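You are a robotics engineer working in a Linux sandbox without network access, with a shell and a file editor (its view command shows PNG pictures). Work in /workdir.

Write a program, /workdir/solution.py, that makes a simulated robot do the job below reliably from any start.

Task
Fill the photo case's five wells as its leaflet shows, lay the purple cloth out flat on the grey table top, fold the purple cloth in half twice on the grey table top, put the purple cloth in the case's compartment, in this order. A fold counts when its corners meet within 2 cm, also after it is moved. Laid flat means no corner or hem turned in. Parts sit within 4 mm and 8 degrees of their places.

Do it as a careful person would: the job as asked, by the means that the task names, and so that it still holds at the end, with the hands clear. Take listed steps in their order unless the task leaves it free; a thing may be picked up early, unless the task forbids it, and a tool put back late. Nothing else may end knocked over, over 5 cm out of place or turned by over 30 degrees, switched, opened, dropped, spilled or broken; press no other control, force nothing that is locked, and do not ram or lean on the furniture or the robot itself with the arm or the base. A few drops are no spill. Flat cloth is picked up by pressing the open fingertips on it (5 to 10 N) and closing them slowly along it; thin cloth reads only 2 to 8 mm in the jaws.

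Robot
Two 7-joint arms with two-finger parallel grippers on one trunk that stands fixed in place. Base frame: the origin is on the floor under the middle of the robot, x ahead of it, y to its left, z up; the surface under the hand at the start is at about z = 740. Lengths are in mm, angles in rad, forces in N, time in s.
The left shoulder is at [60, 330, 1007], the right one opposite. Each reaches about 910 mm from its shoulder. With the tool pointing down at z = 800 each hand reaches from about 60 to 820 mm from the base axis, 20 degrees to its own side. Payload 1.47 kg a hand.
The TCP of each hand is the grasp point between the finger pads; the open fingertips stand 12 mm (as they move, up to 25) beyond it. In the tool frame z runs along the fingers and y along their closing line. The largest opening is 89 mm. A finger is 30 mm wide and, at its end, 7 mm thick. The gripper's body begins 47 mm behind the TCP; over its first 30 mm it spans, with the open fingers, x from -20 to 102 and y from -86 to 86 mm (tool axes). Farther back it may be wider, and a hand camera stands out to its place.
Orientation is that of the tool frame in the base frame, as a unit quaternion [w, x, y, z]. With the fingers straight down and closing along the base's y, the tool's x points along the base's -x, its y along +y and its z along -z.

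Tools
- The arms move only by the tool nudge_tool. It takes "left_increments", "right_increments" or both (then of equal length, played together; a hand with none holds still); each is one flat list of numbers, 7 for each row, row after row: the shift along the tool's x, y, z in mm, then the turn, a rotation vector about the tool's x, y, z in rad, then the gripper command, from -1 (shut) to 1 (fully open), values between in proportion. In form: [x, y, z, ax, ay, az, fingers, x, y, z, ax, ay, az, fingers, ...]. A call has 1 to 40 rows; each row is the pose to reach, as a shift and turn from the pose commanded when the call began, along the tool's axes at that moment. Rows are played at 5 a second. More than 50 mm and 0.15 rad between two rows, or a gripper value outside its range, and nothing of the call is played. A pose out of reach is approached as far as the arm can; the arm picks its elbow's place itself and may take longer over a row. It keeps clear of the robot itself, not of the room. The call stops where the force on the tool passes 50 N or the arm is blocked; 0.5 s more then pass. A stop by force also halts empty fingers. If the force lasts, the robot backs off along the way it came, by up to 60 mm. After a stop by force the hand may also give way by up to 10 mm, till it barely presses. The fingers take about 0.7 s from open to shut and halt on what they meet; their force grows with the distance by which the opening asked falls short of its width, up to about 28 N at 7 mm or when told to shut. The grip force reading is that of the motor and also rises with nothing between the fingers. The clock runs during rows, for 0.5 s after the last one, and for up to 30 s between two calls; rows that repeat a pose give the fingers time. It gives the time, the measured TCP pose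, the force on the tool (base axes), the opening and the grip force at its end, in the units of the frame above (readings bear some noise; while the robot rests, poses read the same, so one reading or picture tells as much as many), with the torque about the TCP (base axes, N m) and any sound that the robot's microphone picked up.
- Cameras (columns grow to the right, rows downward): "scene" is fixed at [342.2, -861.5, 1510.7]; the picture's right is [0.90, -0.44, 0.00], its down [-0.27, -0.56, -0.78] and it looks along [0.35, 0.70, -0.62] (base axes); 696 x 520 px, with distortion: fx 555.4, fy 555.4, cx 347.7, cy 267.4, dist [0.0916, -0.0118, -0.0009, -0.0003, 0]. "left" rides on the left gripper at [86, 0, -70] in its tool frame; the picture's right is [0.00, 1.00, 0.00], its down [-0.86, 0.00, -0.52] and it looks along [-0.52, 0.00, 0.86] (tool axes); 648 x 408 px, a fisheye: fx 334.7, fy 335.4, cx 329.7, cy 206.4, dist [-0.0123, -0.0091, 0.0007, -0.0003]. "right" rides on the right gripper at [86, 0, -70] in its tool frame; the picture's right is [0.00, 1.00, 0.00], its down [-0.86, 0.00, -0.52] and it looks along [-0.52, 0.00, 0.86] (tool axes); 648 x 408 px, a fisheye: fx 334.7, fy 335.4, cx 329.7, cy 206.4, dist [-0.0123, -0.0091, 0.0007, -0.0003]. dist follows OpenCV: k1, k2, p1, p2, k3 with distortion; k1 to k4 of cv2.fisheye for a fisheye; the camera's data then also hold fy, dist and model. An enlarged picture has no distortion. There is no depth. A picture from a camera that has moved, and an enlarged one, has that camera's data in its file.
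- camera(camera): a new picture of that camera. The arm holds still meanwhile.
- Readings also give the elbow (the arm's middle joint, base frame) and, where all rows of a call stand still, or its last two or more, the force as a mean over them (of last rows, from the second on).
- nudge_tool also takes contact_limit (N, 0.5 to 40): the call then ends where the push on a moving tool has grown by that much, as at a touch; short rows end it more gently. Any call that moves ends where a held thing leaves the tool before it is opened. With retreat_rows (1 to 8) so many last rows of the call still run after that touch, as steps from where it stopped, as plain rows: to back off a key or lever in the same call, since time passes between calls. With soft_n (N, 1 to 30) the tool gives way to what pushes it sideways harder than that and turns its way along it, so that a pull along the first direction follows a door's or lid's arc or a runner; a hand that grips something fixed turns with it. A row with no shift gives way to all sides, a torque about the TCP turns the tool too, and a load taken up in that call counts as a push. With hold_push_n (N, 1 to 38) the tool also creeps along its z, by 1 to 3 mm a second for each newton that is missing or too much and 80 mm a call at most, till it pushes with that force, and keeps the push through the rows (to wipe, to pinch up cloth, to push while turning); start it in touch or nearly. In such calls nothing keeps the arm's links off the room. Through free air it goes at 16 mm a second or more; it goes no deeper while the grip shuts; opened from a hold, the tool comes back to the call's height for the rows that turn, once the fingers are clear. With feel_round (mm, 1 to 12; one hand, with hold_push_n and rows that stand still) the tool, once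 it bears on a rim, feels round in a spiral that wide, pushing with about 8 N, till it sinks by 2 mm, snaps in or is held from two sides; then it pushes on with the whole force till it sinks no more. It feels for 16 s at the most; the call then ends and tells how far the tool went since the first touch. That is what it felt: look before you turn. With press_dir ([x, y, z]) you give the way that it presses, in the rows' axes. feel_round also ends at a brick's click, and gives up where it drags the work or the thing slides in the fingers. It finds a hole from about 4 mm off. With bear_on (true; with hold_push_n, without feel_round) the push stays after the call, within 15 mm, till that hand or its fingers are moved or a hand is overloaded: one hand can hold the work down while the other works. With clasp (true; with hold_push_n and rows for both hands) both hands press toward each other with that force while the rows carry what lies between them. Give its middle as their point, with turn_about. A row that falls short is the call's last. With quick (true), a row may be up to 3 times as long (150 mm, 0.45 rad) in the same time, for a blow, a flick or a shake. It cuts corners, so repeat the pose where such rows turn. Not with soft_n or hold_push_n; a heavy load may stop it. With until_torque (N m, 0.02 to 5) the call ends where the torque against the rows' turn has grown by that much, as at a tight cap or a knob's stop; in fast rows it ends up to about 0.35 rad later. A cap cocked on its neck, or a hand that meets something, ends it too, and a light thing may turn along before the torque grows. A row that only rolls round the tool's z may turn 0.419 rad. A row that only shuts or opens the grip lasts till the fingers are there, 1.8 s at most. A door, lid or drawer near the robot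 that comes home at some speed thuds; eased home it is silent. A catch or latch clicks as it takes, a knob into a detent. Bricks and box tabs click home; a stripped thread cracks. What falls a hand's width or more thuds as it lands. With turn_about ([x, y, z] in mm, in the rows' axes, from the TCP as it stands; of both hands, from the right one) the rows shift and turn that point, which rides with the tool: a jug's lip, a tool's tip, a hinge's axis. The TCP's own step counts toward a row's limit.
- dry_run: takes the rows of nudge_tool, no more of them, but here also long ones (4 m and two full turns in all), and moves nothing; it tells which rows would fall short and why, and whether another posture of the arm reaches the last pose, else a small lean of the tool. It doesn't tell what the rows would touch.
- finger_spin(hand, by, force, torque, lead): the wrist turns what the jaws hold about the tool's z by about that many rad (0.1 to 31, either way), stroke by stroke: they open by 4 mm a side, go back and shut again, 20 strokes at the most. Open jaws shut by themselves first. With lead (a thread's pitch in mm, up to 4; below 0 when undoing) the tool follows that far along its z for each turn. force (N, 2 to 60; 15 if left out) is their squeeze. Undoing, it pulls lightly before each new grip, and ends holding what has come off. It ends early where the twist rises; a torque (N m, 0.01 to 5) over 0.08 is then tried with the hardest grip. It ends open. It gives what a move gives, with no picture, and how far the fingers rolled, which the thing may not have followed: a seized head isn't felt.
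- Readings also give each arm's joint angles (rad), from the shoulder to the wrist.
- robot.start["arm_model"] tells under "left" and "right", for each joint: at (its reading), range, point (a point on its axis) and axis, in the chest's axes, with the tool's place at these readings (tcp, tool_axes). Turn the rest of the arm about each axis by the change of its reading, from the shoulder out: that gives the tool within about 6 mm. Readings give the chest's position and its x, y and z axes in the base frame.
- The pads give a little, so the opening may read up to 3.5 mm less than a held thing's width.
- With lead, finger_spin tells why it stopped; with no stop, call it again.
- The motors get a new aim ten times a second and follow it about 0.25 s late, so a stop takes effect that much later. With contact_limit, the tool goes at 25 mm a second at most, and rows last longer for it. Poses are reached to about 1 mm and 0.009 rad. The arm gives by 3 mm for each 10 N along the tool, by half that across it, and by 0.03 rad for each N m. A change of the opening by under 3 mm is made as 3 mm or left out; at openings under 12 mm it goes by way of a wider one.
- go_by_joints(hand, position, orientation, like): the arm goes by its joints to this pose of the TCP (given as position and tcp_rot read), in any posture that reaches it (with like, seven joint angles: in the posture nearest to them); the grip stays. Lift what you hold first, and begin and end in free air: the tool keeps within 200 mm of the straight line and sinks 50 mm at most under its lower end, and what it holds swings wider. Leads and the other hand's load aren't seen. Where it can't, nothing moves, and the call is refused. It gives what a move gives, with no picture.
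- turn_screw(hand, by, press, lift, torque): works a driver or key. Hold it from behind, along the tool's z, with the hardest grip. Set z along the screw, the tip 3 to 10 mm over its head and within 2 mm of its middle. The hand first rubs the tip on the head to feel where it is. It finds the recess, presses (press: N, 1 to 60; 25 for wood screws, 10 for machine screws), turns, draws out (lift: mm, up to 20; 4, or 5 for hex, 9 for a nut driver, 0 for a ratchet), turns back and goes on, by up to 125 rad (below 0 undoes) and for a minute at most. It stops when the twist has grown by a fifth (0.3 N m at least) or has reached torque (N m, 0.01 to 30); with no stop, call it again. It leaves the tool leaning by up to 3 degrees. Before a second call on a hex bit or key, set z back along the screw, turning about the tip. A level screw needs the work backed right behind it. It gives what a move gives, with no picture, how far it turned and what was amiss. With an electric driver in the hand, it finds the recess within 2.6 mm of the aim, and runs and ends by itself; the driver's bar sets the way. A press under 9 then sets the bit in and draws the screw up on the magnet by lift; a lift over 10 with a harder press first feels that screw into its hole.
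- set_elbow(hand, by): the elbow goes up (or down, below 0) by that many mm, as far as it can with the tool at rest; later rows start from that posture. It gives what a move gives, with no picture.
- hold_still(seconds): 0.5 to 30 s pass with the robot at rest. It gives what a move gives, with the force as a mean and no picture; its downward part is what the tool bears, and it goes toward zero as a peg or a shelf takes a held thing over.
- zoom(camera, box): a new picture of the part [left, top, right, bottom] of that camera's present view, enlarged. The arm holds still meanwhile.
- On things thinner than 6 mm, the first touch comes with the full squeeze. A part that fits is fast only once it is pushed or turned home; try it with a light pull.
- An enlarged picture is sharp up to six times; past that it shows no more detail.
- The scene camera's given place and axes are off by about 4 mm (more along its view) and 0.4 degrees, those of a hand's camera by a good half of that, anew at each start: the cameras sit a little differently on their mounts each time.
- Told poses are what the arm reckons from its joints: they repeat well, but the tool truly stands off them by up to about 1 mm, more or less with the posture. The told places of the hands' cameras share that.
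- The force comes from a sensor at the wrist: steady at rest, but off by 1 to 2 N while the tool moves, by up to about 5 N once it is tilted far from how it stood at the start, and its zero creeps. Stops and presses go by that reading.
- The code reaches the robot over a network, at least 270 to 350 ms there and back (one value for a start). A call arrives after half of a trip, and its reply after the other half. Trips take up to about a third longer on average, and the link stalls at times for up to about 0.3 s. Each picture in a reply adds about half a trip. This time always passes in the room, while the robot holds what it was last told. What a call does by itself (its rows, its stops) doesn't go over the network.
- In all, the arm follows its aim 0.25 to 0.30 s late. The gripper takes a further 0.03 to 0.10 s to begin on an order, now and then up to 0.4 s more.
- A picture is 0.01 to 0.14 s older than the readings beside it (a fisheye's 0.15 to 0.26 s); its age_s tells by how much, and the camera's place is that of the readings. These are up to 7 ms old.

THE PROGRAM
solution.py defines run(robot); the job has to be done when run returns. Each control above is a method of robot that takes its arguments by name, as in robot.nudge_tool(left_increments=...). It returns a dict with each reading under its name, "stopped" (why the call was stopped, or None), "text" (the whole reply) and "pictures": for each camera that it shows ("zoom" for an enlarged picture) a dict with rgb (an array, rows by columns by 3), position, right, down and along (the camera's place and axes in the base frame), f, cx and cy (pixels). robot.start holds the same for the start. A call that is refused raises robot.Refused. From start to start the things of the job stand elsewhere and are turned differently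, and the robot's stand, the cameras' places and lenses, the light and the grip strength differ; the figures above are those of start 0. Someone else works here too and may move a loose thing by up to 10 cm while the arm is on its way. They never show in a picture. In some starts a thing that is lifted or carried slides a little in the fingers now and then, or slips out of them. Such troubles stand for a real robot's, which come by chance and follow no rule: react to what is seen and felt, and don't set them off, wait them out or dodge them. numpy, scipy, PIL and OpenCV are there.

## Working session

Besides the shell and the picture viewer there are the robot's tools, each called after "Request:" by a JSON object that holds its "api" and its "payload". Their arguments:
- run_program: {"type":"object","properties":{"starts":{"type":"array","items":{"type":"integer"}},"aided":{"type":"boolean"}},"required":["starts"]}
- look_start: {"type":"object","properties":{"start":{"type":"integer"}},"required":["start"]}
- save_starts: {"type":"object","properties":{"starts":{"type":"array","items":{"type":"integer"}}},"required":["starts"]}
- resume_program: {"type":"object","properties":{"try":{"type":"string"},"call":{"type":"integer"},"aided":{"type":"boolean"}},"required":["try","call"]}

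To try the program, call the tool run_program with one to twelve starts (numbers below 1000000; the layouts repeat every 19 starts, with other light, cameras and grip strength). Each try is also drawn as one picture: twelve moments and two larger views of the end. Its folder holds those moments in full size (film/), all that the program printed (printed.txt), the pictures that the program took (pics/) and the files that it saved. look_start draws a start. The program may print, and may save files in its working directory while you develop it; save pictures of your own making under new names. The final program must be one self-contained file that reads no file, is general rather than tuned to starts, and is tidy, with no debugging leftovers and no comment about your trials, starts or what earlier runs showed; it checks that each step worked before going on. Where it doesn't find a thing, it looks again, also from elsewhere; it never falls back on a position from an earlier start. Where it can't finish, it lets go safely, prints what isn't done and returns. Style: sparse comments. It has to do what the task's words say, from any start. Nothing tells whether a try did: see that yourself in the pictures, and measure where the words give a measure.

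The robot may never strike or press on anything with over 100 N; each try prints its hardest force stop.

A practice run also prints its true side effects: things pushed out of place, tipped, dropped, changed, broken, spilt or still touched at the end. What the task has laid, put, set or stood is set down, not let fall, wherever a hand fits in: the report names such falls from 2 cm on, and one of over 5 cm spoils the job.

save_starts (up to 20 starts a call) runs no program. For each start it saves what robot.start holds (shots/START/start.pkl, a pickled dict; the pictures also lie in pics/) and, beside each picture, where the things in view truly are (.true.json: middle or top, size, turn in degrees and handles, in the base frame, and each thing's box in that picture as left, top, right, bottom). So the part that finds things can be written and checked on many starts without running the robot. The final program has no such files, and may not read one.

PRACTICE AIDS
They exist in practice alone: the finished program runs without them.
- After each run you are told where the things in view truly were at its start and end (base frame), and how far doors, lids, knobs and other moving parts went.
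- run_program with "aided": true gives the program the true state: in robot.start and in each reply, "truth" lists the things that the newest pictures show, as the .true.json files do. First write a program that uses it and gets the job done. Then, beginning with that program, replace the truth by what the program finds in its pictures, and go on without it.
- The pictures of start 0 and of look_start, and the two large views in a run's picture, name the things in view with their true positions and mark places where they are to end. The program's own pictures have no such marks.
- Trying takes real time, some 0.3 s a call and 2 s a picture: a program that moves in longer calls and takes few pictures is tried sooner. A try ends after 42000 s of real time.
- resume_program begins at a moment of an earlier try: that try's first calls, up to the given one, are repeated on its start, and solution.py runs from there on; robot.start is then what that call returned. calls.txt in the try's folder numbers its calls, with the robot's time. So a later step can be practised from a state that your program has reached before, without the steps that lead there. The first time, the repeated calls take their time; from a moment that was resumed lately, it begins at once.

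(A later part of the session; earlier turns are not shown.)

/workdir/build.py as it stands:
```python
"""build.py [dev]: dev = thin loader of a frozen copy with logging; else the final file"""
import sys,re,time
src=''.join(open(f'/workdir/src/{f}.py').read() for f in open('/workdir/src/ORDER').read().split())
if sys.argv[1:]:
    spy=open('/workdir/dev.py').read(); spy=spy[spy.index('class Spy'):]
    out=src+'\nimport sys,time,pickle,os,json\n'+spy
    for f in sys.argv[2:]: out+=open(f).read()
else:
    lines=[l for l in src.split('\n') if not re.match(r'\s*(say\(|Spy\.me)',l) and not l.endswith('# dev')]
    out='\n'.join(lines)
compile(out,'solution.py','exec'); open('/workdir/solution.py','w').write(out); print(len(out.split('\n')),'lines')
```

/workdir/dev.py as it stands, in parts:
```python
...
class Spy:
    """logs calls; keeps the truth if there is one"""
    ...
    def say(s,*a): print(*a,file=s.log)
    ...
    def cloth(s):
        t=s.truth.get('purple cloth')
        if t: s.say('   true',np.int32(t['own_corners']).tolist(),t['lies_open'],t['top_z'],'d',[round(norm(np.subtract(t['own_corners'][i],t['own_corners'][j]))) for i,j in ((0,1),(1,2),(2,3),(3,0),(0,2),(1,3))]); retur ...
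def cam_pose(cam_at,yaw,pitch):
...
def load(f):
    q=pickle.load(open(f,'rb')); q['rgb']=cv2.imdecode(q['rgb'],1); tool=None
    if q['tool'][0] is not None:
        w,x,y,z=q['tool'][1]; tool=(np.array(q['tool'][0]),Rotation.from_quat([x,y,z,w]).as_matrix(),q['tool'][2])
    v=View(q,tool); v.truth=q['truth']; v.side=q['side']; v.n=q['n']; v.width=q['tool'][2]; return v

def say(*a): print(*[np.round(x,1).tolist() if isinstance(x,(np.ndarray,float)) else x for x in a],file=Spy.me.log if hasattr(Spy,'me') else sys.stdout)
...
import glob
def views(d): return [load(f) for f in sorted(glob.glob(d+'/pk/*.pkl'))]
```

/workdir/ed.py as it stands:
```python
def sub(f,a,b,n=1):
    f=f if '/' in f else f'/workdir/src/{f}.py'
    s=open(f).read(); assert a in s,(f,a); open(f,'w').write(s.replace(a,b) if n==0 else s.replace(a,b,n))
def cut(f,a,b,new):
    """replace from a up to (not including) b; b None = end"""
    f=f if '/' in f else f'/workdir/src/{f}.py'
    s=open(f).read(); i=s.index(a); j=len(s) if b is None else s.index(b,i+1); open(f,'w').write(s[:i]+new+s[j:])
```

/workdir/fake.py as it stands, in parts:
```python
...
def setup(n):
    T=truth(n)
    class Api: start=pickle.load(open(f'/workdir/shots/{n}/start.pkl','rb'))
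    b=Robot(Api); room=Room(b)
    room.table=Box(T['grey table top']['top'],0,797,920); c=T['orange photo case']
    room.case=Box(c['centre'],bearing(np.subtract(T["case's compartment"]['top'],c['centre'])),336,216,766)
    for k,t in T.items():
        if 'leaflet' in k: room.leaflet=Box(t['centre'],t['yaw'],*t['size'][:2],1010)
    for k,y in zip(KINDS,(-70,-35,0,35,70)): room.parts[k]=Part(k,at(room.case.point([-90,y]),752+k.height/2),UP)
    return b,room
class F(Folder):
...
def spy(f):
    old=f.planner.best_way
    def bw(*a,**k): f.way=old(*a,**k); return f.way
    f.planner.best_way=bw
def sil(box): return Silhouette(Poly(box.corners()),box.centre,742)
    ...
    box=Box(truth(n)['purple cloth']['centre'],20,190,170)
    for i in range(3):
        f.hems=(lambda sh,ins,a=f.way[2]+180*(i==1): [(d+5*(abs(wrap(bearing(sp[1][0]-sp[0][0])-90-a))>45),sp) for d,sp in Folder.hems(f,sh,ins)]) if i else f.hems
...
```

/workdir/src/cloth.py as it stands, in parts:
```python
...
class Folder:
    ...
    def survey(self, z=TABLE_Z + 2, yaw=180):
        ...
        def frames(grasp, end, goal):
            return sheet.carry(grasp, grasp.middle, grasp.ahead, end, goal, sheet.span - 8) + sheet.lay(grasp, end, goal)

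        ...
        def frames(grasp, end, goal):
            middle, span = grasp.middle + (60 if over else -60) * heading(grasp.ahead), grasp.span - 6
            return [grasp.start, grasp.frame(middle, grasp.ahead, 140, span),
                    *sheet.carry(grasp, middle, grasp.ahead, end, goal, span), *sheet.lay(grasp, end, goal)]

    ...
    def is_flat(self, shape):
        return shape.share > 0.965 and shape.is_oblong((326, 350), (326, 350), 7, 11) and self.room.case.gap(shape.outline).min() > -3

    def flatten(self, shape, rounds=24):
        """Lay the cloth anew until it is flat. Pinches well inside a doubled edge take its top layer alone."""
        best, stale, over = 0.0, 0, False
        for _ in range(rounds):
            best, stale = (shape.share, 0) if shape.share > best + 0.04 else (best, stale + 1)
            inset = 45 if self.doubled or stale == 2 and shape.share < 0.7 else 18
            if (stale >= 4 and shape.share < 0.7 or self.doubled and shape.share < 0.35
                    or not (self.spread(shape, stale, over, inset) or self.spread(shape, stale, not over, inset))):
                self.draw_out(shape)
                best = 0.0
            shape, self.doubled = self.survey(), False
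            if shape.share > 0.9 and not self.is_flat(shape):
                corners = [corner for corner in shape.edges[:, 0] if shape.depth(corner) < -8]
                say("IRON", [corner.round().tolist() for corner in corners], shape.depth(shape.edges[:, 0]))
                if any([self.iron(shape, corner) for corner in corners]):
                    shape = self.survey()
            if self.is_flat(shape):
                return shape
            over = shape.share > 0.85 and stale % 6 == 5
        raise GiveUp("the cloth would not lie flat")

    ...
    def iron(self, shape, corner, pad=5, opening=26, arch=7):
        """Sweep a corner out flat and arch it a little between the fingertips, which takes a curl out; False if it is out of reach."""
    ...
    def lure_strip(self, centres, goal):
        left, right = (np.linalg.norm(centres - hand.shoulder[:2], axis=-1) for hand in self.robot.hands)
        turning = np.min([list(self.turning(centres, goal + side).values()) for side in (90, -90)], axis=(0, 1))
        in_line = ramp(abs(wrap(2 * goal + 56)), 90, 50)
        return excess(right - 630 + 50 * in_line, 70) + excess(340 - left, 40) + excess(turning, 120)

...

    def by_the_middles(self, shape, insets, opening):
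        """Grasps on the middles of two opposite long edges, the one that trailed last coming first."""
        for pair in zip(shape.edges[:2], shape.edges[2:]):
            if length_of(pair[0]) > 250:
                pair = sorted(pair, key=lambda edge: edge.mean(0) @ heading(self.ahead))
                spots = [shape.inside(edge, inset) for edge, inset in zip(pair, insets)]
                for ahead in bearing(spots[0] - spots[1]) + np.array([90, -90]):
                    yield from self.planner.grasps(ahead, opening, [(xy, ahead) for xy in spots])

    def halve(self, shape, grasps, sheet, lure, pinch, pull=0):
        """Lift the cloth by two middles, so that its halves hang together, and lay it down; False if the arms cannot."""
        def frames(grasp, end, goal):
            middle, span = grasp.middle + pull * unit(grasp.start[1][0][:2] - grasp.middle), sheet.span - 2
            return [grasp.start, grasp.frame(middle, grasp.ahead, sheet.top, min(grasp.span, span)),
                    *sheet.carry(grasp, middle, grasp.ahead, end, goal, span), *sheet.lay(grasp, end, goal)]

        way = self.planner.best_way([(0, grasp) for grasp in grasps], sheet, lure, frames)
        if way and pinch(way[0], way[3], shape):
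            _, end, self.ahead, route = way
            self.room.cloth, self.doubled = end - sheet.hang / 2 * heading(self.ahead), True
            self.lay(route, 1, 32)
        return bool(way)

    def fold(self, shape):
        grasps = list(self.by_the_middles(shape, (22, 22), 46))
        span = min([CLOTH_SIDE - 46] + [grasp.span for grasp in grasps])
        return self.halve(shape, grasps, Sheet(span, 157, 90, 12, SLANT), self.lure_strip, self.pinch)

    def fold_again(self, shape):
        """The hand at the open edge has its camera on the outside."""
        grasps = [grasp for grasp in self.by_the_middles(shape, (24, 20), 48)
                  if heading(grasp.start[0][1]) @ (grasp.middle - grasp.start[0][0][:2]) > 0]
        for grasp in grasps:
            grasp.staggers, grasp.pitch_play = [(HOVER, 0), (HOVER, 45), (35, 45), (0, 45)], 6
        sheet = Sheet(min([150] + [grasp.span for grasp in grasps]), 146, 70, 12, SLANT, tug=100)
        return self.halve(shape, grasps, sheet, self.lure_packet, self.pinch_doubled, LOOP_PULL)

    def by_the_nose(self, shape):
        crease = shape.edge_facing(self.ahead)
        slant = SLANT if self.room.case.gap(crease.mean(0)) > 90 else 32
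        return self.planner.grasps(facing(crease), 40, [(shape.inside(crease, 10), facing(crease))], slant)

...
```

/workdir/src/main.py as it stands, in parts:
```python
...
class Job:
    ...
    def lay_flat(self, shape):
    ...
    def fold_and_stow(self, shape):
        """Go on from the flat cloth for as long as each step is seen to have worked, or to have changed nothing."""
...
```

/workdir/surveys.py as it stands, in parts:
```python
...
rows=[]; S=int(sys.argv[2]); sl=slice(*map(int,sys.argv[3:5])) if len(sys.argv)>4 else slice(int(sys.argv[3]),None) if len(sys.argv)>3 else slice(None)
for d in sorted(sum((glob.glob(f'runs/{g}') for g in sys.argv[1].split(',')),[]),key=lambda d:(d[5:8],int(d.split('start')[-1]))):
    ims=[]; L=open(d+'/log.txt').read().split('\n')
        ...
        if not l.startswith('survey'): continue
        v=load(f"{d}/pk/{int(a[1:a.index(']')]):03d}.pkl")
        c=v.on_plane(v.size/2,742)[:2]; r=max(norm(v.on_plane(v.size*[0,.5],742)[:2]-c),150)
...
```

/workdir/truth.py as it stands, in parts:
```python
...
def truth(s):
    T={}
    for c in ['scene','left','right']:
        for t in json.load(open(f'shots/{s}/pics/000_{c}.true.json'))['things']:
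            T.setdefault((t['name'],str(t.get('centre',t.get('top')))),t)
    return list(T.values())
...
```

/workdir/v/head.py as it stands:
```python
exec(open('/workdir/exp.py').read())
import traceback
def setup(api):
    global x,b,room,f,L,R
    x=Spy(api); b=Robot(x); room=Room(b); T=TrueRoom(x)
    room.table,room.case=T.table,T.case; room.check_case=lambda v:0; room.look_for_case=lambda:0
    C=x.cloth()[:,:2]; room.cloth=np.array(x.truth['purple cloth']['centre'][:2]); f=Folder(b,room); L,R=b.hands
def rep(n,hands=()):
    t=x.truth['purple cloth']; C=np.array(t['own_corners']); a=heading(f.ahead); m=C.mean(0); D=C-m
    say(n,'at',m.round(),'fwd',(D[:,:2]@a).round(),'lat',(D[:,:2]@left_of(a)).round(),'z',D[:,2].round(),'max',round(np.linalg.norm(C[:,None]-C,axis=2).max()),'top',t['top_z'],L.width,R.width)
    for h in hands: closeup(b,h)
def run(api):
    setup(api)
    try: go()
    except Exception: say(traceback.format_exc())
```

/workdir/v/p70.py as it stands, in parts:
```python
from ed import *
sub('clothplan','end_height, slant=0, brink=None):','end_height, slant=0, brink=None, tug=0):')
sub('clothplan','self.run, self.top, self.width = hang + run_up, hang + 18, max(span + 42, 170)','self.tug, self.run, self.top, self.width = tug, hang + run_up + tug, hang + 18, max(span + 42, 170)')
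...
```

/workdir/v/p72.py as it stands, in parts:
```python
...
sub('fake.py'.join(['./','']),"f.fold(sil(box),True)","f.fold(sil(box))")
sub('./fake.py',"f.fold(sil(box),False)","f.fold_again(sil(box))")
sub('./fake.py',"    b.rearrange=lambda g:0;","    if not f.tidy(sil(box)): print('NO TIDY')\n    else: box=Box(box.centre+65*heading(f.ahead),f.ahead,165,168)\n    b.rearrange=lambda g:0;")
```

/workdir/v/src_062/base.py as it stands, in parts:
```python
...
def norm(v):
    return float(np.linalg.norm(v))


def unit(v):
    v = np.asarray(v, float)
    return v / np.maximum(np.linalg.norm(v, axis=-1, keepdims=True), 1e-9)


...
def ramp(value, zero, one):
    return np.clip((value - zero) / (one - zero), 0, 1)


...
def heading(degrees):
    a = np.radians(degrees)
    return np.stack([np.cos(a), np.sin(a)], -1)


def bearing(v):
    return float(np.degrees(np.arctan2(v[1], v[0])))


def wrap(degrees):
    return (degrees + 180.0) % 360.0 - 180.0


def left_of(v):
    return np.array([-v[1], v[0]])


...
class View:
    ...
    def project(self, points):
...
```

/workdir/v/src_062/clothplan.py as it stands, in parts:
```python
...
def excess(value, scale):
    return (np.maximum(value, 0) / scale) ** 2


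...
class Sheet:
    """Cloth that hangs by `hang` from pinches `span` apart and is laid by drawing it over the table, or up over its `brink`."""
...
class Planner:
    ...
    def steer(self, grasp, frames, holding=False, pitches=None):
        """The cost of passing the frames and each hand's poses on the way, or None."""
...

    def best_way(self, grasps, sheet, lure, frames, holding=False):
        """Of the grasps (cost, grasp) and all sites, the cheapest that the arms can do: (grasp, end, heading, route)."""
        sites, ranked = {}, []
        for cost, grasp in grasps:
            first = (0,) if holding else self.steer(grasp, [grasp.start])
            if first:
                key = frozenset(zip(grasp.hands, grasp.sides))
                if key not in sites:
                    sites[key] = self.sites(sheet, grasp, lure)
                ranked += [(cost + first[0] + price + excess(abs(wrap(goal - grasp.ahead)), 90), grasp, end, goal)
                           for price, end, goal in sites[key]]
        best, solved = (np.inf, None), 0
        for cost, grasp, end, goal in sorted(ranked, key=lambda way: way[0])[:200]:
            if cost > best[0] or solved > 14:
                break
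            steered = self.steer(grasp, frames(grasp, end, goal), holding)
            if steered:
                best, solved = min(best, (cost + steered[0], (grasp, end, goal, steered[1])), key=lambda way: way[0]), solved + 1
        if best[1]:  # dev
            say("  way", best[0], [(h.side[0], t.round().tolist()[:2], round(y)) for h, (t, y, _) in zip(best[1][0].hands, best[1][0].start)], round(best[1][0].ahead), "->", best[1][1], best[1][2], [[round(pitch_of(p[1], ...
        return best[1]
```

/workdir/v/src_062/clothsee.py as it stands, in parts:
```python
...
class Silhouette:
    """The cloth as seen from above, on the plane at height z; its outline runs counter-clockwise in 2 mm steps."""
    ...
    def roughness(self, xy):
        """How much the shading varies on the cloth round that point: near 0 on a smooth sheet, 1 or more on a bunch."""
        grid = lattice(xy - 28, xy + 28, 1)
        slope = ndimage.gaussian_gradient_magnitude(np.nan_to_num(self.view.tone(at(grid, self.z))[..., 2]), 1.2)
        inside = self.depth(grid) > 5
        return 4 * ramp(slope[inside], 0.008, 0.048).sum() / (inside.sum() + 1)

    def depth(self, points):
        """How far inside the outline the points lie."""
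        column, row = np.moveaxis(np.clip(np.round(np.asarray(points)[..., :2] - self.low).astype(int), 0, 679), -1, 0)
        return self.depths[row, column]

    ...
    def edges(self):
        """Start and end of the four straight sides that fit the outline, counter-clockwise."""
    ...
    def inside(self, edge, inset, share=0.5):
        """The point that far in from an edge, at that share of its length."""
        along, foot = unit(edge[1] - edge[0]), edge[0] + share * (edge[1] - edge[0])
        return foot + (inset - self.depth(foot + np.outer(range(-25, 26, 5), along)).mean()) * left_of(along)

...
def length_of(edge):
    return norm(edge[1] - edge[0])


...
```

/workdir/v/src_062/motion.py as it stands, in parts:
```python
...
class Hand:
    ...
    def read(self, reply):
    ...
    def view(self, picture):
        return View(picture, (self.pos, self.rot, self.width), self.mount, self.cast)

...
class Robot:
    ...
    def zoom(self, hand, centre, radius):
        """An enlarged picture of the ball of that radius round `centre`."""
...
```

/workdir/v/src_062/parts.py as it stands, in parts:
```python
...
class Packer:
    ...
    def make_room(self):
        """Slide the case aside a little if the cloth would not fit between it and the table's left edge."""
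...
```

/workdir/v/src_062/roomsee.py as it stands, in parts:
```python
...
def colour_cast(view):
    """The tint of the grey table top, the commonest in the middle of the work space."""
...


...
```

```bash
cd /workdir && sed -n '/layout 7/,/layout 8/p' v/f1.txt | cut -c1-200; sed -n '/layout 3/,/layout 4/p' v/f1.txt | cut -c1-200; python3 lay.py >/dev/null; grep -h "make room" runs/05*/log.txt | head
```

```text
== layout 7 comp [485. -70.] 44 brink 201 left 450
  true [[435.0, 139.0], [387.0, 256.0]]
  way 13.3 [('r', [444.0, 146.0], 112), ('l', [411.0, 260.0], -68)] 16 -> [590.0, 270.0] 0 [[0, 0, 0, 5, 5, 0, 0], [0, 9, 9, 9, 10, 9, 9]]
  neat same 0 [np.float64(7.908520533097778)] 7.9
  way 7.8 [('l', [289.0, 419.0], 270), ('r', [289.0, 121.0], 90)] -180 -> [290.0, 270.0] 180 [[0, 0, 0, 0, 0, 0, 0], [10, 10, 17, 17, 16, 15, 8]]
  neat same 180 [np.float64(0.035477090315268356)] 0.0
  way 7.8 [('l', [289.0, 419.0], 270), ('r', [289.0, 121.0], 90)] -180 -> [290.0, 270.0] 180 [[0, 0, 0, 0, 0, 0, 0], [10, 10, 17, 17, 16, 15, 8]]
  neat same 180 [np.float64(0.0416839295650675)] 0.0
  diagonals 468.4 489.8
  diagonals 467.3 491.1
  way 1.8 [('r', [440.0, 122.0], -90), ('l', [440.0, 418.0], 90)] 0 -> [455.0, 175.0] 330 [[0, 0, 0, 0, 0, 0, 0, 0], [0, 0, 0, 0, 0, 0, 0, 0]]
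NO FOLD2
== layout 8 comp [ 507. -162.] 179 brink 301 left 450
== layout 3 comp [503. -14.] 64 brink 201 left 450
  true [[438.0, 158.0], [376.0, 259.0]]
  way 40.6 [('r', [426.0, 157.0], 113), ('l', [402.0, 253.0], -67)] 14 -> [800.0, 195.0] 345 [[10, 17, 17, 17, 17, 17, 5, 0], [0, 0, 0, 0, 0, 0, 0, 0]]
  neat same 345 [np.float64(6.646542161270244)] 6.6
NO SPREAD
  diagonals 468.4 490.9
NO SQUARE
  diagonals 468.4 490.8
NO SQUARE
  way 3.4 [('l', [694.0, 377.0], 75), ('r', [617.0, 90.0], -105)] -15 -> [455.0, 195.0] 330 [[0, 0, 0, 0, 0, 0, 0], [0, -5, -5, -9, -5, 0, 0]]
  way 17.6 [('l', [342.0, 260.0], -30), ('r', [450.0, 198.0], 150)] 60 -> [530.0, 225.0] 330 [[0, 9, 9, 9, 9, 9, 9, 9, 9, 8], [10, 10, 10, 10, 17, 17, 17, 18, 10, 10]]
  tidy 60 65.7 0
NO STOW
  126.4s
== layout 4 comp [ 576. -157.] -3 brink 201 left 450
  make room -22.2 37.6 [478.1, -104.2] 83.9
  make room -25.9 33.4 [480.9, -106.6] 83.5
```

View /workdir/v/a.png

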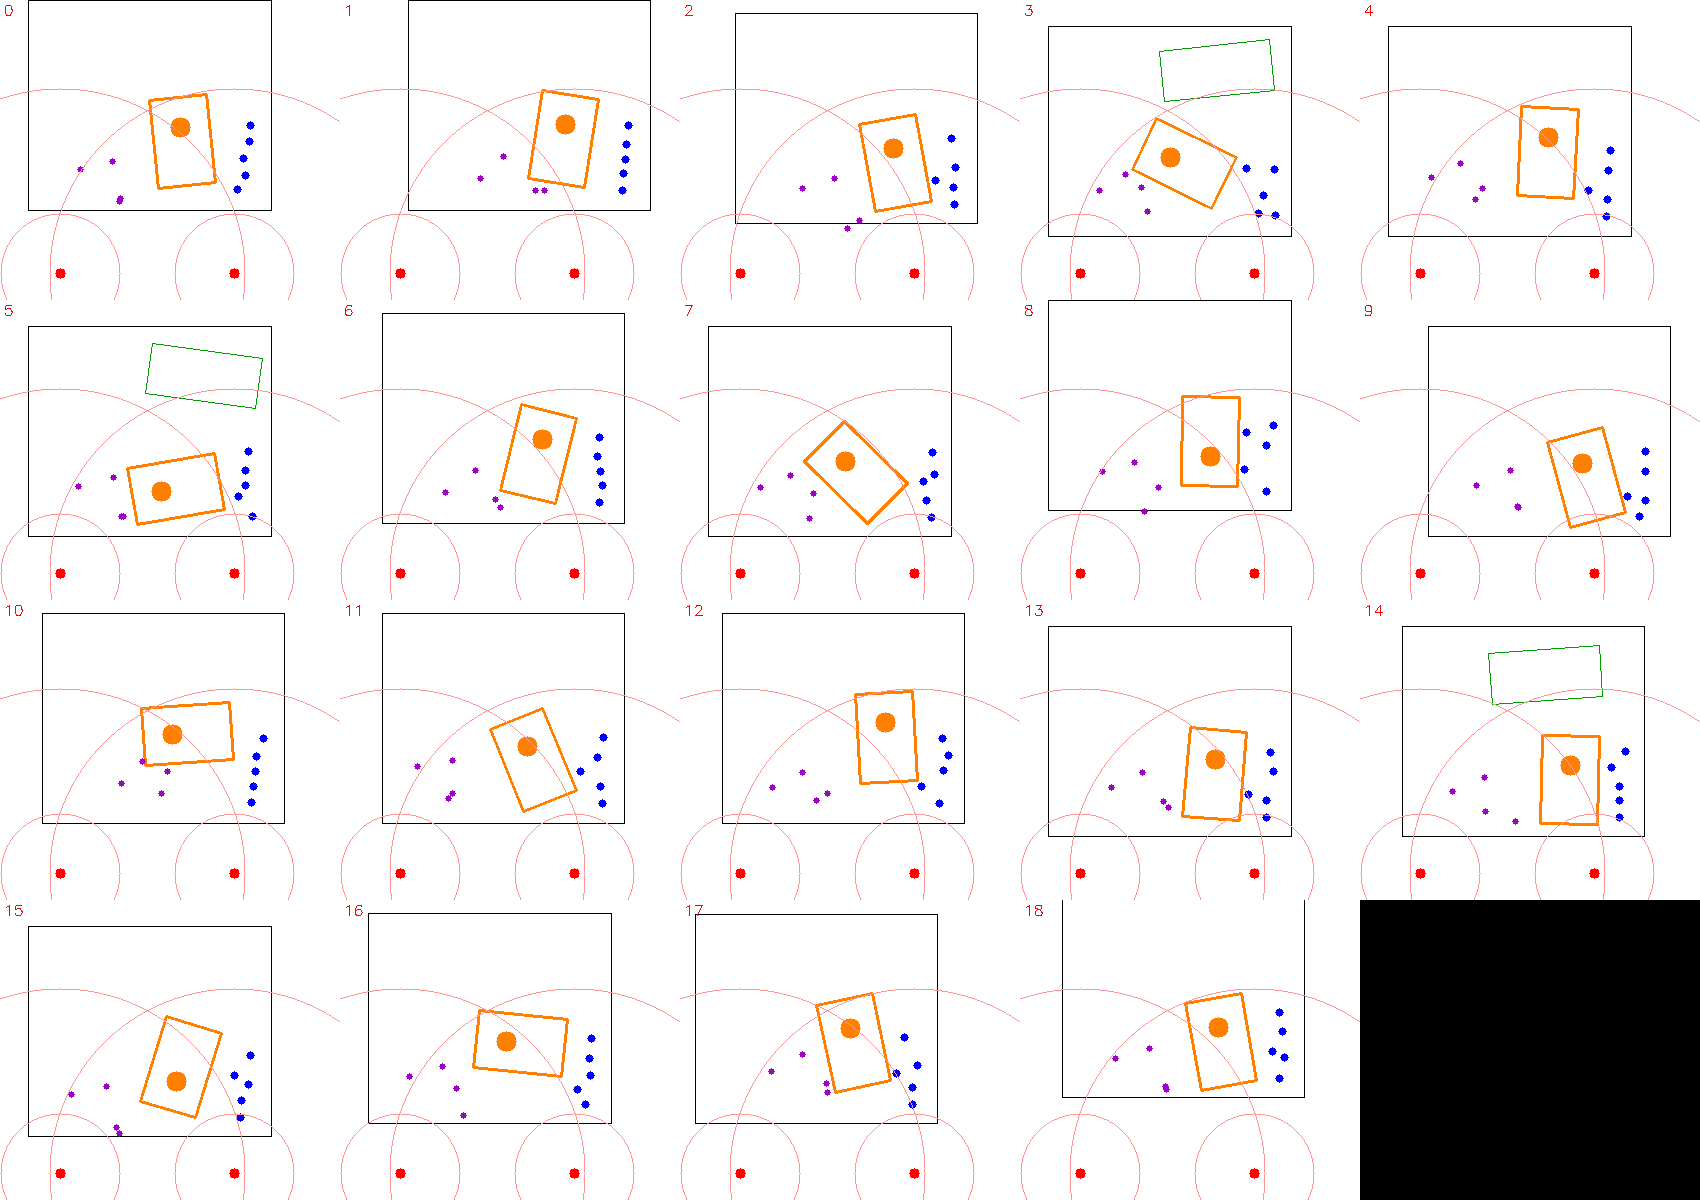

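```bash
cd /workdir && cat > v/t10.py <<'E'
exec(open('/workdir/fake.py').read().split("if __name__")[0])
b,room=setup(7); f=F(b,room); spy(f)
def cost(c,a):
    s=sil(Box(c,a,168,340)); f.ahead=a
    G=[g for g in f.by_the_middles(s,(24,20),48) if heading(g.start[0][1])@(g.middle-g.start[0][0][:2])>0]
    out=[]
    for g in G:
        g.staggers,g.pitch_play=[(HOVER,0),(HOVER,45),(35,45),(0,45)],6
        r=f.planner.steer(g,[g.start])
        if r: out.append((round(r[0],1),g.hands[0].side[0],round(wrap(g.ahead))))
    return sorted(out)[:3]
room.case=Box([560,-280],0,336,216,766); room.parts={}
for c in ([395,210],[395,60],[480,210],[560,210],[560,60],[480,300]):
    print(c)
    for a in (0,30,60,90,120,150,180,210,240,270,300,330,345): print('   ',a,cost(np.array(c,float),a))
E
time python3 v/t10.py 2>&1 | sed 's/np.float64//g' | tr -d "()'" | paste -sd' ' | sed 's/\[\([0-9]*, [0-9]*\)\] /\n\1\n/g' | tr -s ' '
```

```text
395, 210
 0 [0.3, l, -90, 0.3, l, 90, 0.9, r, -90] 30 [0.5, r, -60, 0.5, r, 120, 0.9, r, -60] 60 [] 90 [0.0, r, -180, 0.0, r, 0, 0.9, r, -180] 120 [0.0, r, -150, 0.0, r, 30, 0.9, r, -150] 150 [] 180 [0.3, r, -90, 0.3, r, 90, 0.6, l, -90] 210 [0.3, l, -60, 0.3, l, 120, 0.9, l, -60] 240 [0.9, l, -30, 0.9, l, 150] 270 [0.0, l, 0, 0.0, l, 180, 0.9, l, 0] 300 [0.0, l, -150, 0.0, l, 30, 0.9, l, -150] 330 [] 345 [] 
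395, 60
 0 [0.5, r, -90, 0.5, r, 90, 0.6, l, -90] 30 [0.3, r, -60, 0.3, r, 120, 0.9, r, -60] 60 [0.3, r, -30, 0.3, r, 150, 0.9, r, -30] 90 [0.0, r, -180, 0.0, r, 0, 0.9, r, -180] 120 [0.0, r, -150, 0.0, r, 30] 150 [] 180 [0.3, r, -90, 0.3, r, 90, 0.5, l, -90] 210 [0.3, l, -60, 0.3, l, 120, 0.9, l, -60] 240 [0.3, l, -30, 0.3, l, 150, 0.9, l, -30] 270 [0.0, l, 0, 0.0, l, 180, 0.9, l, 0] 300 [0.0, l, -150, 0.0, l, 30, 1.0, l, -150] 330 [] 345 [0.3, l, -105, 0.3, l, 75, 0.9, r, -105] 
480, 210
 0 [0.9, r, -90, 0.9, r, 90] 30 [0.5, r, -60, 0.5, r, 120, 0.9, r, -60] 60 [0.7, r, -30, 0.7, r, 150, 0.9, r, -30] 90 [0.0, r, -180, 0.0, r, 0, 0.9, r, -180] 120 [0.0, r, -150, 0.0, r, 30, 0.9, r, -150] 150 [0.1, r, -120, 0.1, r, 60] 180 [0.9, l, -90, 0.9, l, -90, 0.9, l, 90] 210 [0.5, l, -60, 0.5, l, 120, 0.9, l, -60] 240 [0.7, l, -30, 0.7, l, 150, 0.9, l, -30] 270 [0.0, l, -180, 0.0, l, 0, 0.9, l, -180] 300 [0.0, l, -150, 0.0, l, 30, 0.9, l, -150] 330 [0.1, l, -120, 0.1, l, 60] 345 [] 
560, 210
 0 [1.0, r, -90, 1.0, r, 90] 30 [0.5, r, -60, 0.5, r, 120, 0.9, r, -60] 60 [0.3, r, -30, 0.3, r, 150, 0.9, r, -30] 90 [0.0, r, -180, 0.0, r, 0, 0.9, r, -180] 120 [0.6, r, -150, 0.6, r, 30, 0.9, r, -150] 150 [] 180 [0.9, l, -90, 0.9, l, -90, 0.9, l, 90] 210 [0.5, l, -60, 0.5, l, 120, 0.9, l, -60] 240 [0.3, l, -30, 0.3, l, 150, 0.9, l, -30] 270 [0.0, l, -180, 0.0, l, 0, 0.9, l, -180] 300 [0.3, l, -150, 0.3, l, 30, 0.9, l, -150] 330 [] 345 [1.0, r, -105, 1.0, r, 75] 
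560, 60
 0 [0.7, l, -90, 0.7, l, 90, 0.9, r, -90] 30 [] 60 [0.0, r, -30, 0.0, r, 150, 0.9, r, -30] 90 [0.0, r, -180, 0.0, r, 0, 0.9, r, -180] 120 [0.0, r, -150, 0.0, r, 30, 0.9, r, -150] 150 [0.9, r, -120, 0.9, r, 60] 180 [0.7, r, -90, 0.7, r, 90, 0.9, l, -90] 210 [0.9, l, -60, 0.9, l, 120] 240 [0.0, l, -30, 0.0, l, 150, 0.9, l, -30] 270 [0.0, l, -180, 0.0, l, 0, 0.9, l, -180] 300 [0.0, l, -150, 0.0, l, 30, 0.9, l, -150] 330 [] 345 [0.3, l, -105, 0.3, l, 75, 1.3, r, -105] 
480, 300
 0 [0.9, r, -90, 0.9, r, 90] 30 [0.6, r, -60, 0.6, r, 120, 0.9, r, -60] 60 [] 90 [0.0, r, -180, 0.0, r, 0, 0.9, r, -180] 120 [0.6, r, -150, 0.6, r, 30, 0.9, r, -150] 150 [] 180 [0.9, l, -90, 0.9, l, -90, 0.9, l, 90] 210 [0.5, l, -60, 0.5, l, 120, 0.9, l, -60] 240 [0.9, l, -30, 0.9, l, 150] 270 [0.0, l, -180, 0.0, l, 0, 0.9, l, -180] 300 [0.6, l, -150, 0.6, l, 30, 0.9, l, -150] 330 [] 345 []
real	0m42.226s
user	0m41.373s
sys	0m0.653s
```

```bash
cd /workdir && cat > v/p73.py <<'E'
from ed import *
sub('clothplan','def best_way(self, grasps, sheet, lure, frames, holding=False):','def best_way(self, grasps, sheet, lure, frames, holding=False, fit=None):')
sub('clothplan','''            steered = self.steer(grasp, frames(grasp, end, goal), holding)
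''','''            steered = (fit is None or fit(*end, goal)) and self.steer(grasp, frames(grasp, end, goal), holding)
''')
cut('cloth','    def by_the_middles(self','    def halve(self','''    def middles(self, shape, insets):
        """Spots on the middles of opposite long edges, the edge that trailed last coming first."""
        pairs = [sorted(pair, key=lambda edge: edge.mean(0) @ heading(self.ahead)) for pair in zip(shape.edges[:2], shape.edges[2:])]
        return [[shape.inside(edge, inset) for edge, inset in zip(pair, insets)] for pair in pairs if length_of(pair[0]) > 250]

    def abreast(self, spots, opening):
        return [grasp for ahead in bearing(spots[0] - spots[1]) + np.array([90, -90])
                for grasp in self.planner.grasps(ahead, opening, [(xy, ahead) for xy in spots])]

    def across_strip(self, spots):
        """Grasps on the open edge and the crease; the hand at the open edge has its camera on the outside."""
        grasps = [grasp for grasp in self.abreast(spots, 48) if heading(grasp.start[0][1]) @ (spots[1] - spots[0]) > 0]
        for grasp in grasps:
            grasp.staggers, grasp.pitch_play = [(HOVER, 0), (HOVER, 45), (35, 45), (0, 45)], 6
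        return grasps

''')
sub('cloth','def halve(self, shape, grasps, sheet, lure, pinch, pull=0):','def halve(self, shape, grasps, sheet, lure, pinch, pull=0, fit=None):')
sub('cloth','for grasp in grasps], sheet, lure, frames)\n        if way and pinch','for grasp in grasps], sheet, lure, frames, fit=fit)\n        if way and pinch')
cut('cloth','    def fold(self, shape):','    def by_the_nose(self','''    def fold(self, shape):
        @cache
        def foldable(x, y, goal):
            return all(any(self.planner.steer(grasp, [grasp.start]) for grasp in self.across_strip([x, y] - np.outer([132, 12], heading(goal + error))))
                       for error in (-5, 5))

        grasps = [grasp for spots in self.middles(shape, (22, 22)) for grasp in self.abreast(spots, 46)]
        span = min([CLOTH_SIDE - 46] + [grasp.span for grasp in grasps])
        return self.halve(shape, grasps, Sheet(span, 157, 90, 12, SLANT), self.lure_strip, self.pinch, fit=foldable)

    def fold_again(self, shape):
        grasps = [grasp for spots in self.middles(shape, (24, 20)) for grasp in self.across_strip(spots)]
        sheet = Sheet(min([150] + [grasp.span for grasp in grasps]), 146, 70, 12, SLANT, tug=100)
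        return self.halve(shape, grasps, sheet, self.lure_packet, self.pinch_doubled, LOOP_PULL)

''')
sub('cloth','''        in_line = ramp(abs(wrap(2 * goal + 56)), 90, 50)
        return excess(right - 630 + 50 * in_line, 70) + excess(340 - left, 40) + excess(turning, 120)''','''        in_line = ramp(abs(wrap(2 * goal + 56)), 70, 30)
        return 2 * in_line + excess(right - 630, 70) + excess(340 - left, 40) + excess(turning, 120)''')
sub('./fake.py',"    for k,t in T.items():","    if n==3: room.case=Box([479,-105],83.7,336,216,766)\n    for k,t in T.items():")
sub('./fake.py',"    for i in range(3):","    for i in range(int(os.environ.get('R',3))):")
E
PYTHONPATH=. python3 v/p73.py && (R=2 timeout 560 python3 fake.py 3 5 0 1 2 4 6 8 9 > v/f1.txt 2>&1 & R=2 timeout 560 python3 fake.py 7 10 16 17 15 11 12 13 14 18 > v/f2.txt 2>&1; wait); python3 - <<'E'
import re
for blk in (open('/workdir/v/f1.txt').read()+open('/workdir/v/f2.txt').read()).split('== ')[1:]:
    L=blk.split('\n'); o=[L[0].split(' comp')[0]]
    for l in L[1:]:
        if l.startswith('  way'): o.append(l.split()[1]+':'+re.search(r'\] (-?\d+ -> \[.*?\] \d+)',l)[1].replace('.0','').replace(' ',''))
        elif l.startswith(('  tidy','  stow')): o.append(' '.join(l.split()[:4]))
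        elif not l.startswith(('  true','  neat','  diag')): o.append(l.strip())
    print(' | '.join(o))
E
```

```text
layout 3 | 11.7:14->[590,265]0 | 7.1:-180->[290,265]180 | 2.1:-90->[440,135]285 | 8.0:15->[470,180]315 | tidy 60 63.8 15 | stow 4.0 left -45 | 47.9s | 
layout 5 | 14.2:2->[590,265]0 | 7.2:-180->[290,265]180 | 1.7:-90->[425,130]285 | 10.9:195->[335,170]210 | tidy 60 63.5 -15 | stow 4.7 left -150 | 51.0s | 
layout 0 | 10.1:10->[650,190]0 | 6.2:-180->[335,185]180 | 2.3:-180->[380,155]195 | 5.3:-75->[530,110]300 | tidy 60 65.7 0 | stow 0.3 right -60 | 47.9s | 
layout 1 | 12.0:24->[695,105]0 | 5.0:-180->[335,100]180 | 1.5:-180->[380,40]195 | 7.8:-75->[605,-40]270 | tidy 60 66.0 0 | stow 0.2 right -90 | 32.2s | 
layout 2 | 9.7:20->[635,135]0 | 3.7:-180->[290,85]180 | 1.2:0->[545,85]15 | 7.2:-75->[455,40]285 | tidy 60 66.0 0 | stow 0.0 right -75 | 33.0s | 
layout 4 | 12.6:3->[695,145]345 | 3.1:-195->[290,230]165 | 2.0:-15->[560,160]0 | 7.1:270->[515,90]285 | tidy 60 66.0 0 | stow 0.2 right -75 | 46.8s | 
layout 6 | 14.0:40->[635,155]0 | 4.3:-180->[305,150]180 | 2.0:0->[575,185]15 | 6.8:-75->[500,55]285 | tidy 60 66.0 0 | stow 0.5 right -75 | 47.1s | 
layout 8 | 11.1:11->[650,150]0 | 5.2:-180->[335,150]180 | 1.9:0->[575,185]15 | 6.0:-75->[455,85]285 | tidy 60 66.0 0 | stow 0.2 right -75 | 42.2s | 
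layout 9 | 10.6:23->[605,60]0 | 3.2:-180->[260,50]180 | 0.7:0->[470,35]15 | 4.9:-75->[425,-40]285 | tidy 60 66.0 0 | stow 0.0 right -75 | 41.6s | 
layout 7 | 13.3:16->[590,270]0 | 7.8:-180->[290,270]180 | 2.2:0->[455,120]300 | 12.8:30->[380,170]300 | tidy 60 65.7 0 | stow 0.4 right -60 | 53.7s | 
layout 10 | 18.1:-188->[305,210]180 | 2.1:0->[605,210]0 | 1.8:270->[485,65]285 | 6.8:15->[485,135]315 | tidy 60 46.0 0 | stow 6.2 left -45 | 42.6s | 
layout 16 | 12.2:7->[650,250]0 | 6.4:-180->[290,250]180 | 2.2:-90->[485,105]285 | 8.1:15->[500,160]315 | tidy 60 45.1 15 | stow 4.9 left -45 | 43.3s | 
layout 17 | 11.3:33->[605,225]0 | 5.5:-180->[290,225]180 | 1.7:-90->[440,70]270 | 6.3:0->[560,130]330 | tidy 60 45.7 0 | stow 3.1 right -30 | 35.4s | 
layout 15 | 11.0:17->[695,135]345 | 3.2:-195->[290,245]165 | 1.8:-15->[455,105]285 | 7.6:15->[470,105]300 | tidy 60 63.5 15 | stow 1.7 right -60 | 43.2s | 
layout 11 | 9.9:12->[635,190]0 | 5.0:-180->[305,190]180 | 2.0:0->[575,185]15 | 6.0:-75->[440,75]285 | tidy 60 66.0 0 | stow 0.1 right -75 | 41.2s | 
layout 12 | 10.4:21->[635,130]0 | 3.7:-180->[290,90]180 | 1.7:0->[605,120]15 | 8.0:-75->[545,60]285 | tidy 60 66.0 0 | stow 0.2 right -75 | 40.4s | 
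layout 13 | 12.4:22->[665,110]345 | 2.8:-195->[290,200]165 | 1.9:-15->[575,170]15 | 7.9:-75->[425,70]285 | tidy 60 66.0 0 | stow 0.2 right -75 | 53.7s | 
layout 14 | 11.5:8->[605,75]0 | 2.8:-180->[290,185]165 | 1.8:-15->[560,125]15 | 8.6:-75->[470,10]270 | tidy 60 66.0 0 | stow 0.0 right -90 | 45.0s | 
layout 18 | 12.0:16->[695,130]0 | 7.8:-180->[380,130]180 | 1.7:0->[605,130]15 | 6.4:-75->[515,80]285 | tidy 60 66.0 0 | stow 0.1 right -75 | 45.5s | 
```

```bash
cd /workdir && cat > v/t11.py <<'E'
exec(open('dev.py').read())
out=[]
for d in sorted(sum((glob.glob(f'runs/{g}') for g in ('053*','054*','055*')),[])):
    L=open(d+'/log.txt').read().split('\n'); first=[load(g) for g in sorted(glob.glob(d+'/pk/*.pkl'))[:2]]
    for a,l in zip(L,L[1:]):
        if not l.startswith('survey') or float(l.split(']')[1].split()[0])<90: continue
        v=load(f"{d}/pk/{int(a[1:a.index(']')]):03d}.pkl"); v.cast=colour_cast([g for g in first if g.side==v.side][0])
        C=np.array(v.truth['purple cloth']['own_corners']); s=Silhouette(v,C[:,:2].mean(0),742)
        for c in s.edges[:,0]:
            k=np.linalg.norm(C[:,:2]-c,axis=1).argmin(); u=unit(c-s.centre)
            g=np.linspace(-75,15,180); w=np.linspace(-45,45,180)
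            P=at(c+g[::-1,None,None]*u+w[None,:,None]*left_of(u)[None],742)
            im=cv2.remap(v.rgb[:,:,::-1].copy(),np.float32(v.project(P)),None,cv2.INTER_LINEAR)
            out.append(dict(d=d,n=v.n,k=k,z=C[k,2]-741,miss=norm(C[k,:2]-c),depth=float(s.depth(c)),rough=s.roughness(c-30*u),im=im,share=s.share))
pickle.dump(out,open('v/corn.pkl','wb')); print(len(out))
E
time python3 v/t11.py; cat > v/t12.py <<'E'
import pickle,cv2,numpy as np
O=[o for o in pickle.load(open('v/corn.pkl','rb')) if o['depth']<-8 and o['z']>-3]
O.sort(key=lambda o:(min(o['z'],8)//2,o['rough'])); print(len(O)); ims=[]
for o in O[::max(1,len(O)//84)][:96]:
    im=np.uint8(255*(o['im']/255)**0.75); im=cv2.resize(im,(150,150)); cv2.putText(im,f"c{o['k']} z{o['z']:.0f} m{o['miss']:.0f} r{o['rough']:.1f}",(1,11),0,.4,(0,0,255),1); ims.append(im)
ims+=[ims[0]*0]*(-len(ims)%12)
cv2.imwrite('v/a.png',np.vstack([np.hstack(ims[i:i+12]) for i in range(0,len(ims),12)]))
E
python3 v/t12.py
```

```text
1164
199
real	0m31.156s
user	0m29.929s
sys	0m1.360s
```

View /workdir/v/a.png

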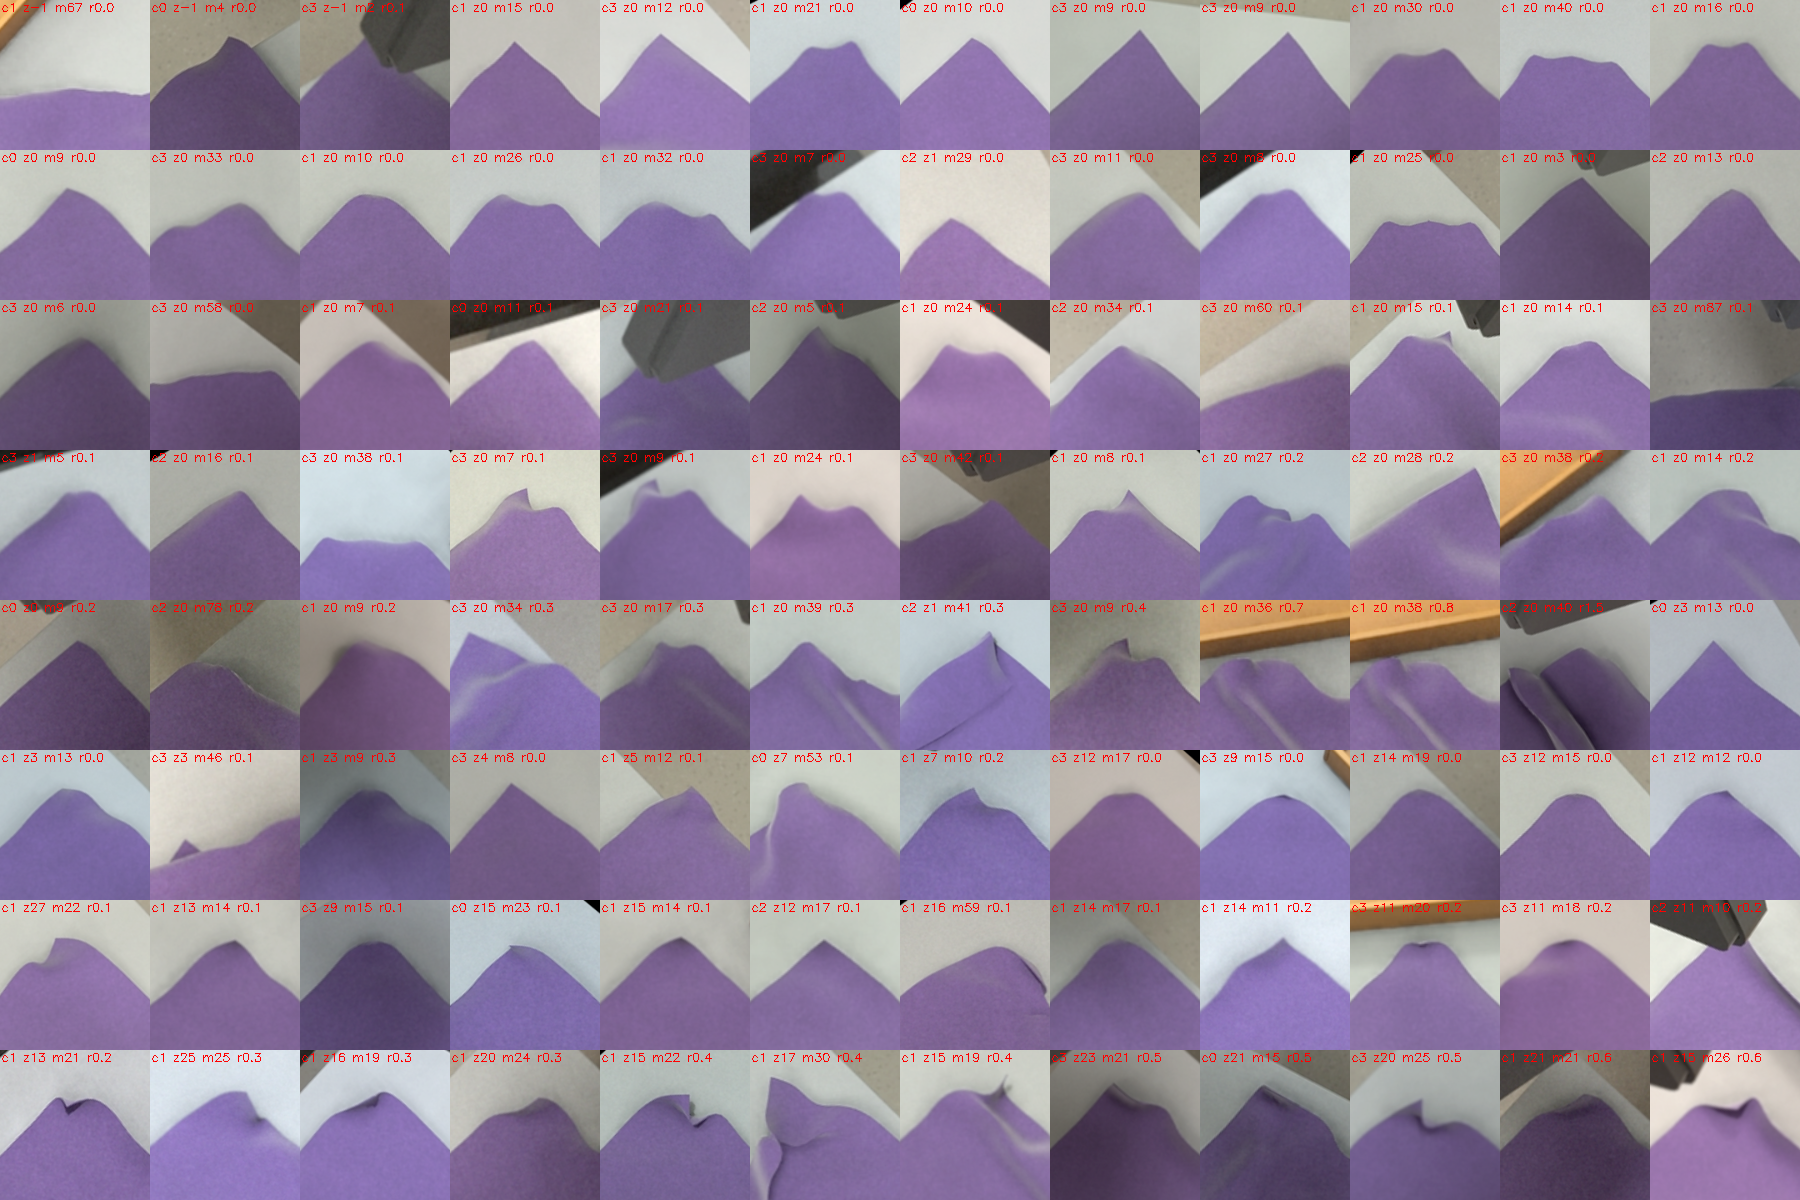

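```bash
cd /workdir && cat > v/p74.py <<'E'
from ed import *
sub('cloth','if shape.depth(corner) < -8]','if -30 < shape.depth(corner) < -8]')
sub('cloth','if shape.share > 0.9 and not self.is_flat(shape):','if shape.share > 0.94 and not self.is_flat(shape):')
E
PYTHONPATH=. python3 v/p74.py && cat > v/x_63.py <<'E'

Spy.cap=50*60
_lay0=Job.lay_flat
def _lay(self,shape):
    f=self.folder; s=_lay0(self,shape); x=Spy.me
    hand=self.robot.left if norm(self.robot.left.pos-s.view.tool[0])<1 else self.robot.right
    for c in s.edges[:,0]: self.robot.zoom(hand,at(c,742),50)
    for c in s.edges[:,0]:
        for i in range(3):
            C=np.array(x.truth['purple cloth']['own_corners']); k=np.linalg.norm(C[:,:2]-c,axis=1).argmin(); u=unit(c-s.centre)
            if i and C[k,2]<747: break
            if C[k,2]<744: c=C[k,:2]*.5+c*.5
            V=[int(f.chance.choice(o)) for o in ([3,6],[24,29],[5,9])]
            ok=f.iron(s,c,*V); D=np.array(x.truth['purple cloth']['own_corners'])
            say('CURE',k,V,'z',C[k,2]-741,'->',D[k,2]-741,'out',(C[k,:2]-c)@u,'->',(D[k,:2]-c)@u,'others',np.delete(np.linalg.norm(D-C,axis=1),k).max(),ok,x.n)
            if not ok: break
    s=f.survey()
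    return s if f.is_flat(s) else f.flatten(s)
Job.lay_flat=_lay
_tidy0=Folder.tidy
def _tidy(self,s): return _tidy0(self,s,*[(60,65),(78,110)][self.chance.integers(2)])
Folder.tidy=_tidy
_survey0=Folder.survey
def _survey(self,z=TABLE_Z+2,yaw=180):
    s=_survey0(self,z,yaw); x=Spy.me; C=np.array(x.truth['purple cloth']['own_corners'])
    hand=self.robot.left if norm(self.robot.left.pos-s.view.tool[0])<1 else self.robot.right
    if z>TABLE_Z+3 and s.share<0.6:
        done=[]; a=heading(self.ahead); D=C-C.mean(0)
        say('  REP fwd',(D[:,:2]@a).round(),'lat',(D[:,:2]@left_of(a)).round(),'z',C[:,2]-741)
        for c in C:
            if all(norm(c-d)>60 for d in done): done.append(c); self.robot.zoom(hand,c,60)
    return s
Folder.survey=_survey
def _work(self):
    x=Spy.me; f=self.folder; f.chance=np.random.default_rng(x.no)
    self.room.survey(); self.done=1; self.packer.make_room()
    s=f.survey()
    while 1:
        s=self.fold_and_stow(self.lay_flat(s))
        if self.done==5: say('SUCCESS')
        say('PHASE again')
Job.work=_work
E
python3 build.py dev v/x_63.py && python3 -m pyflakes solution.py 2>/dev/null | head
```

```text
2347 lines
```

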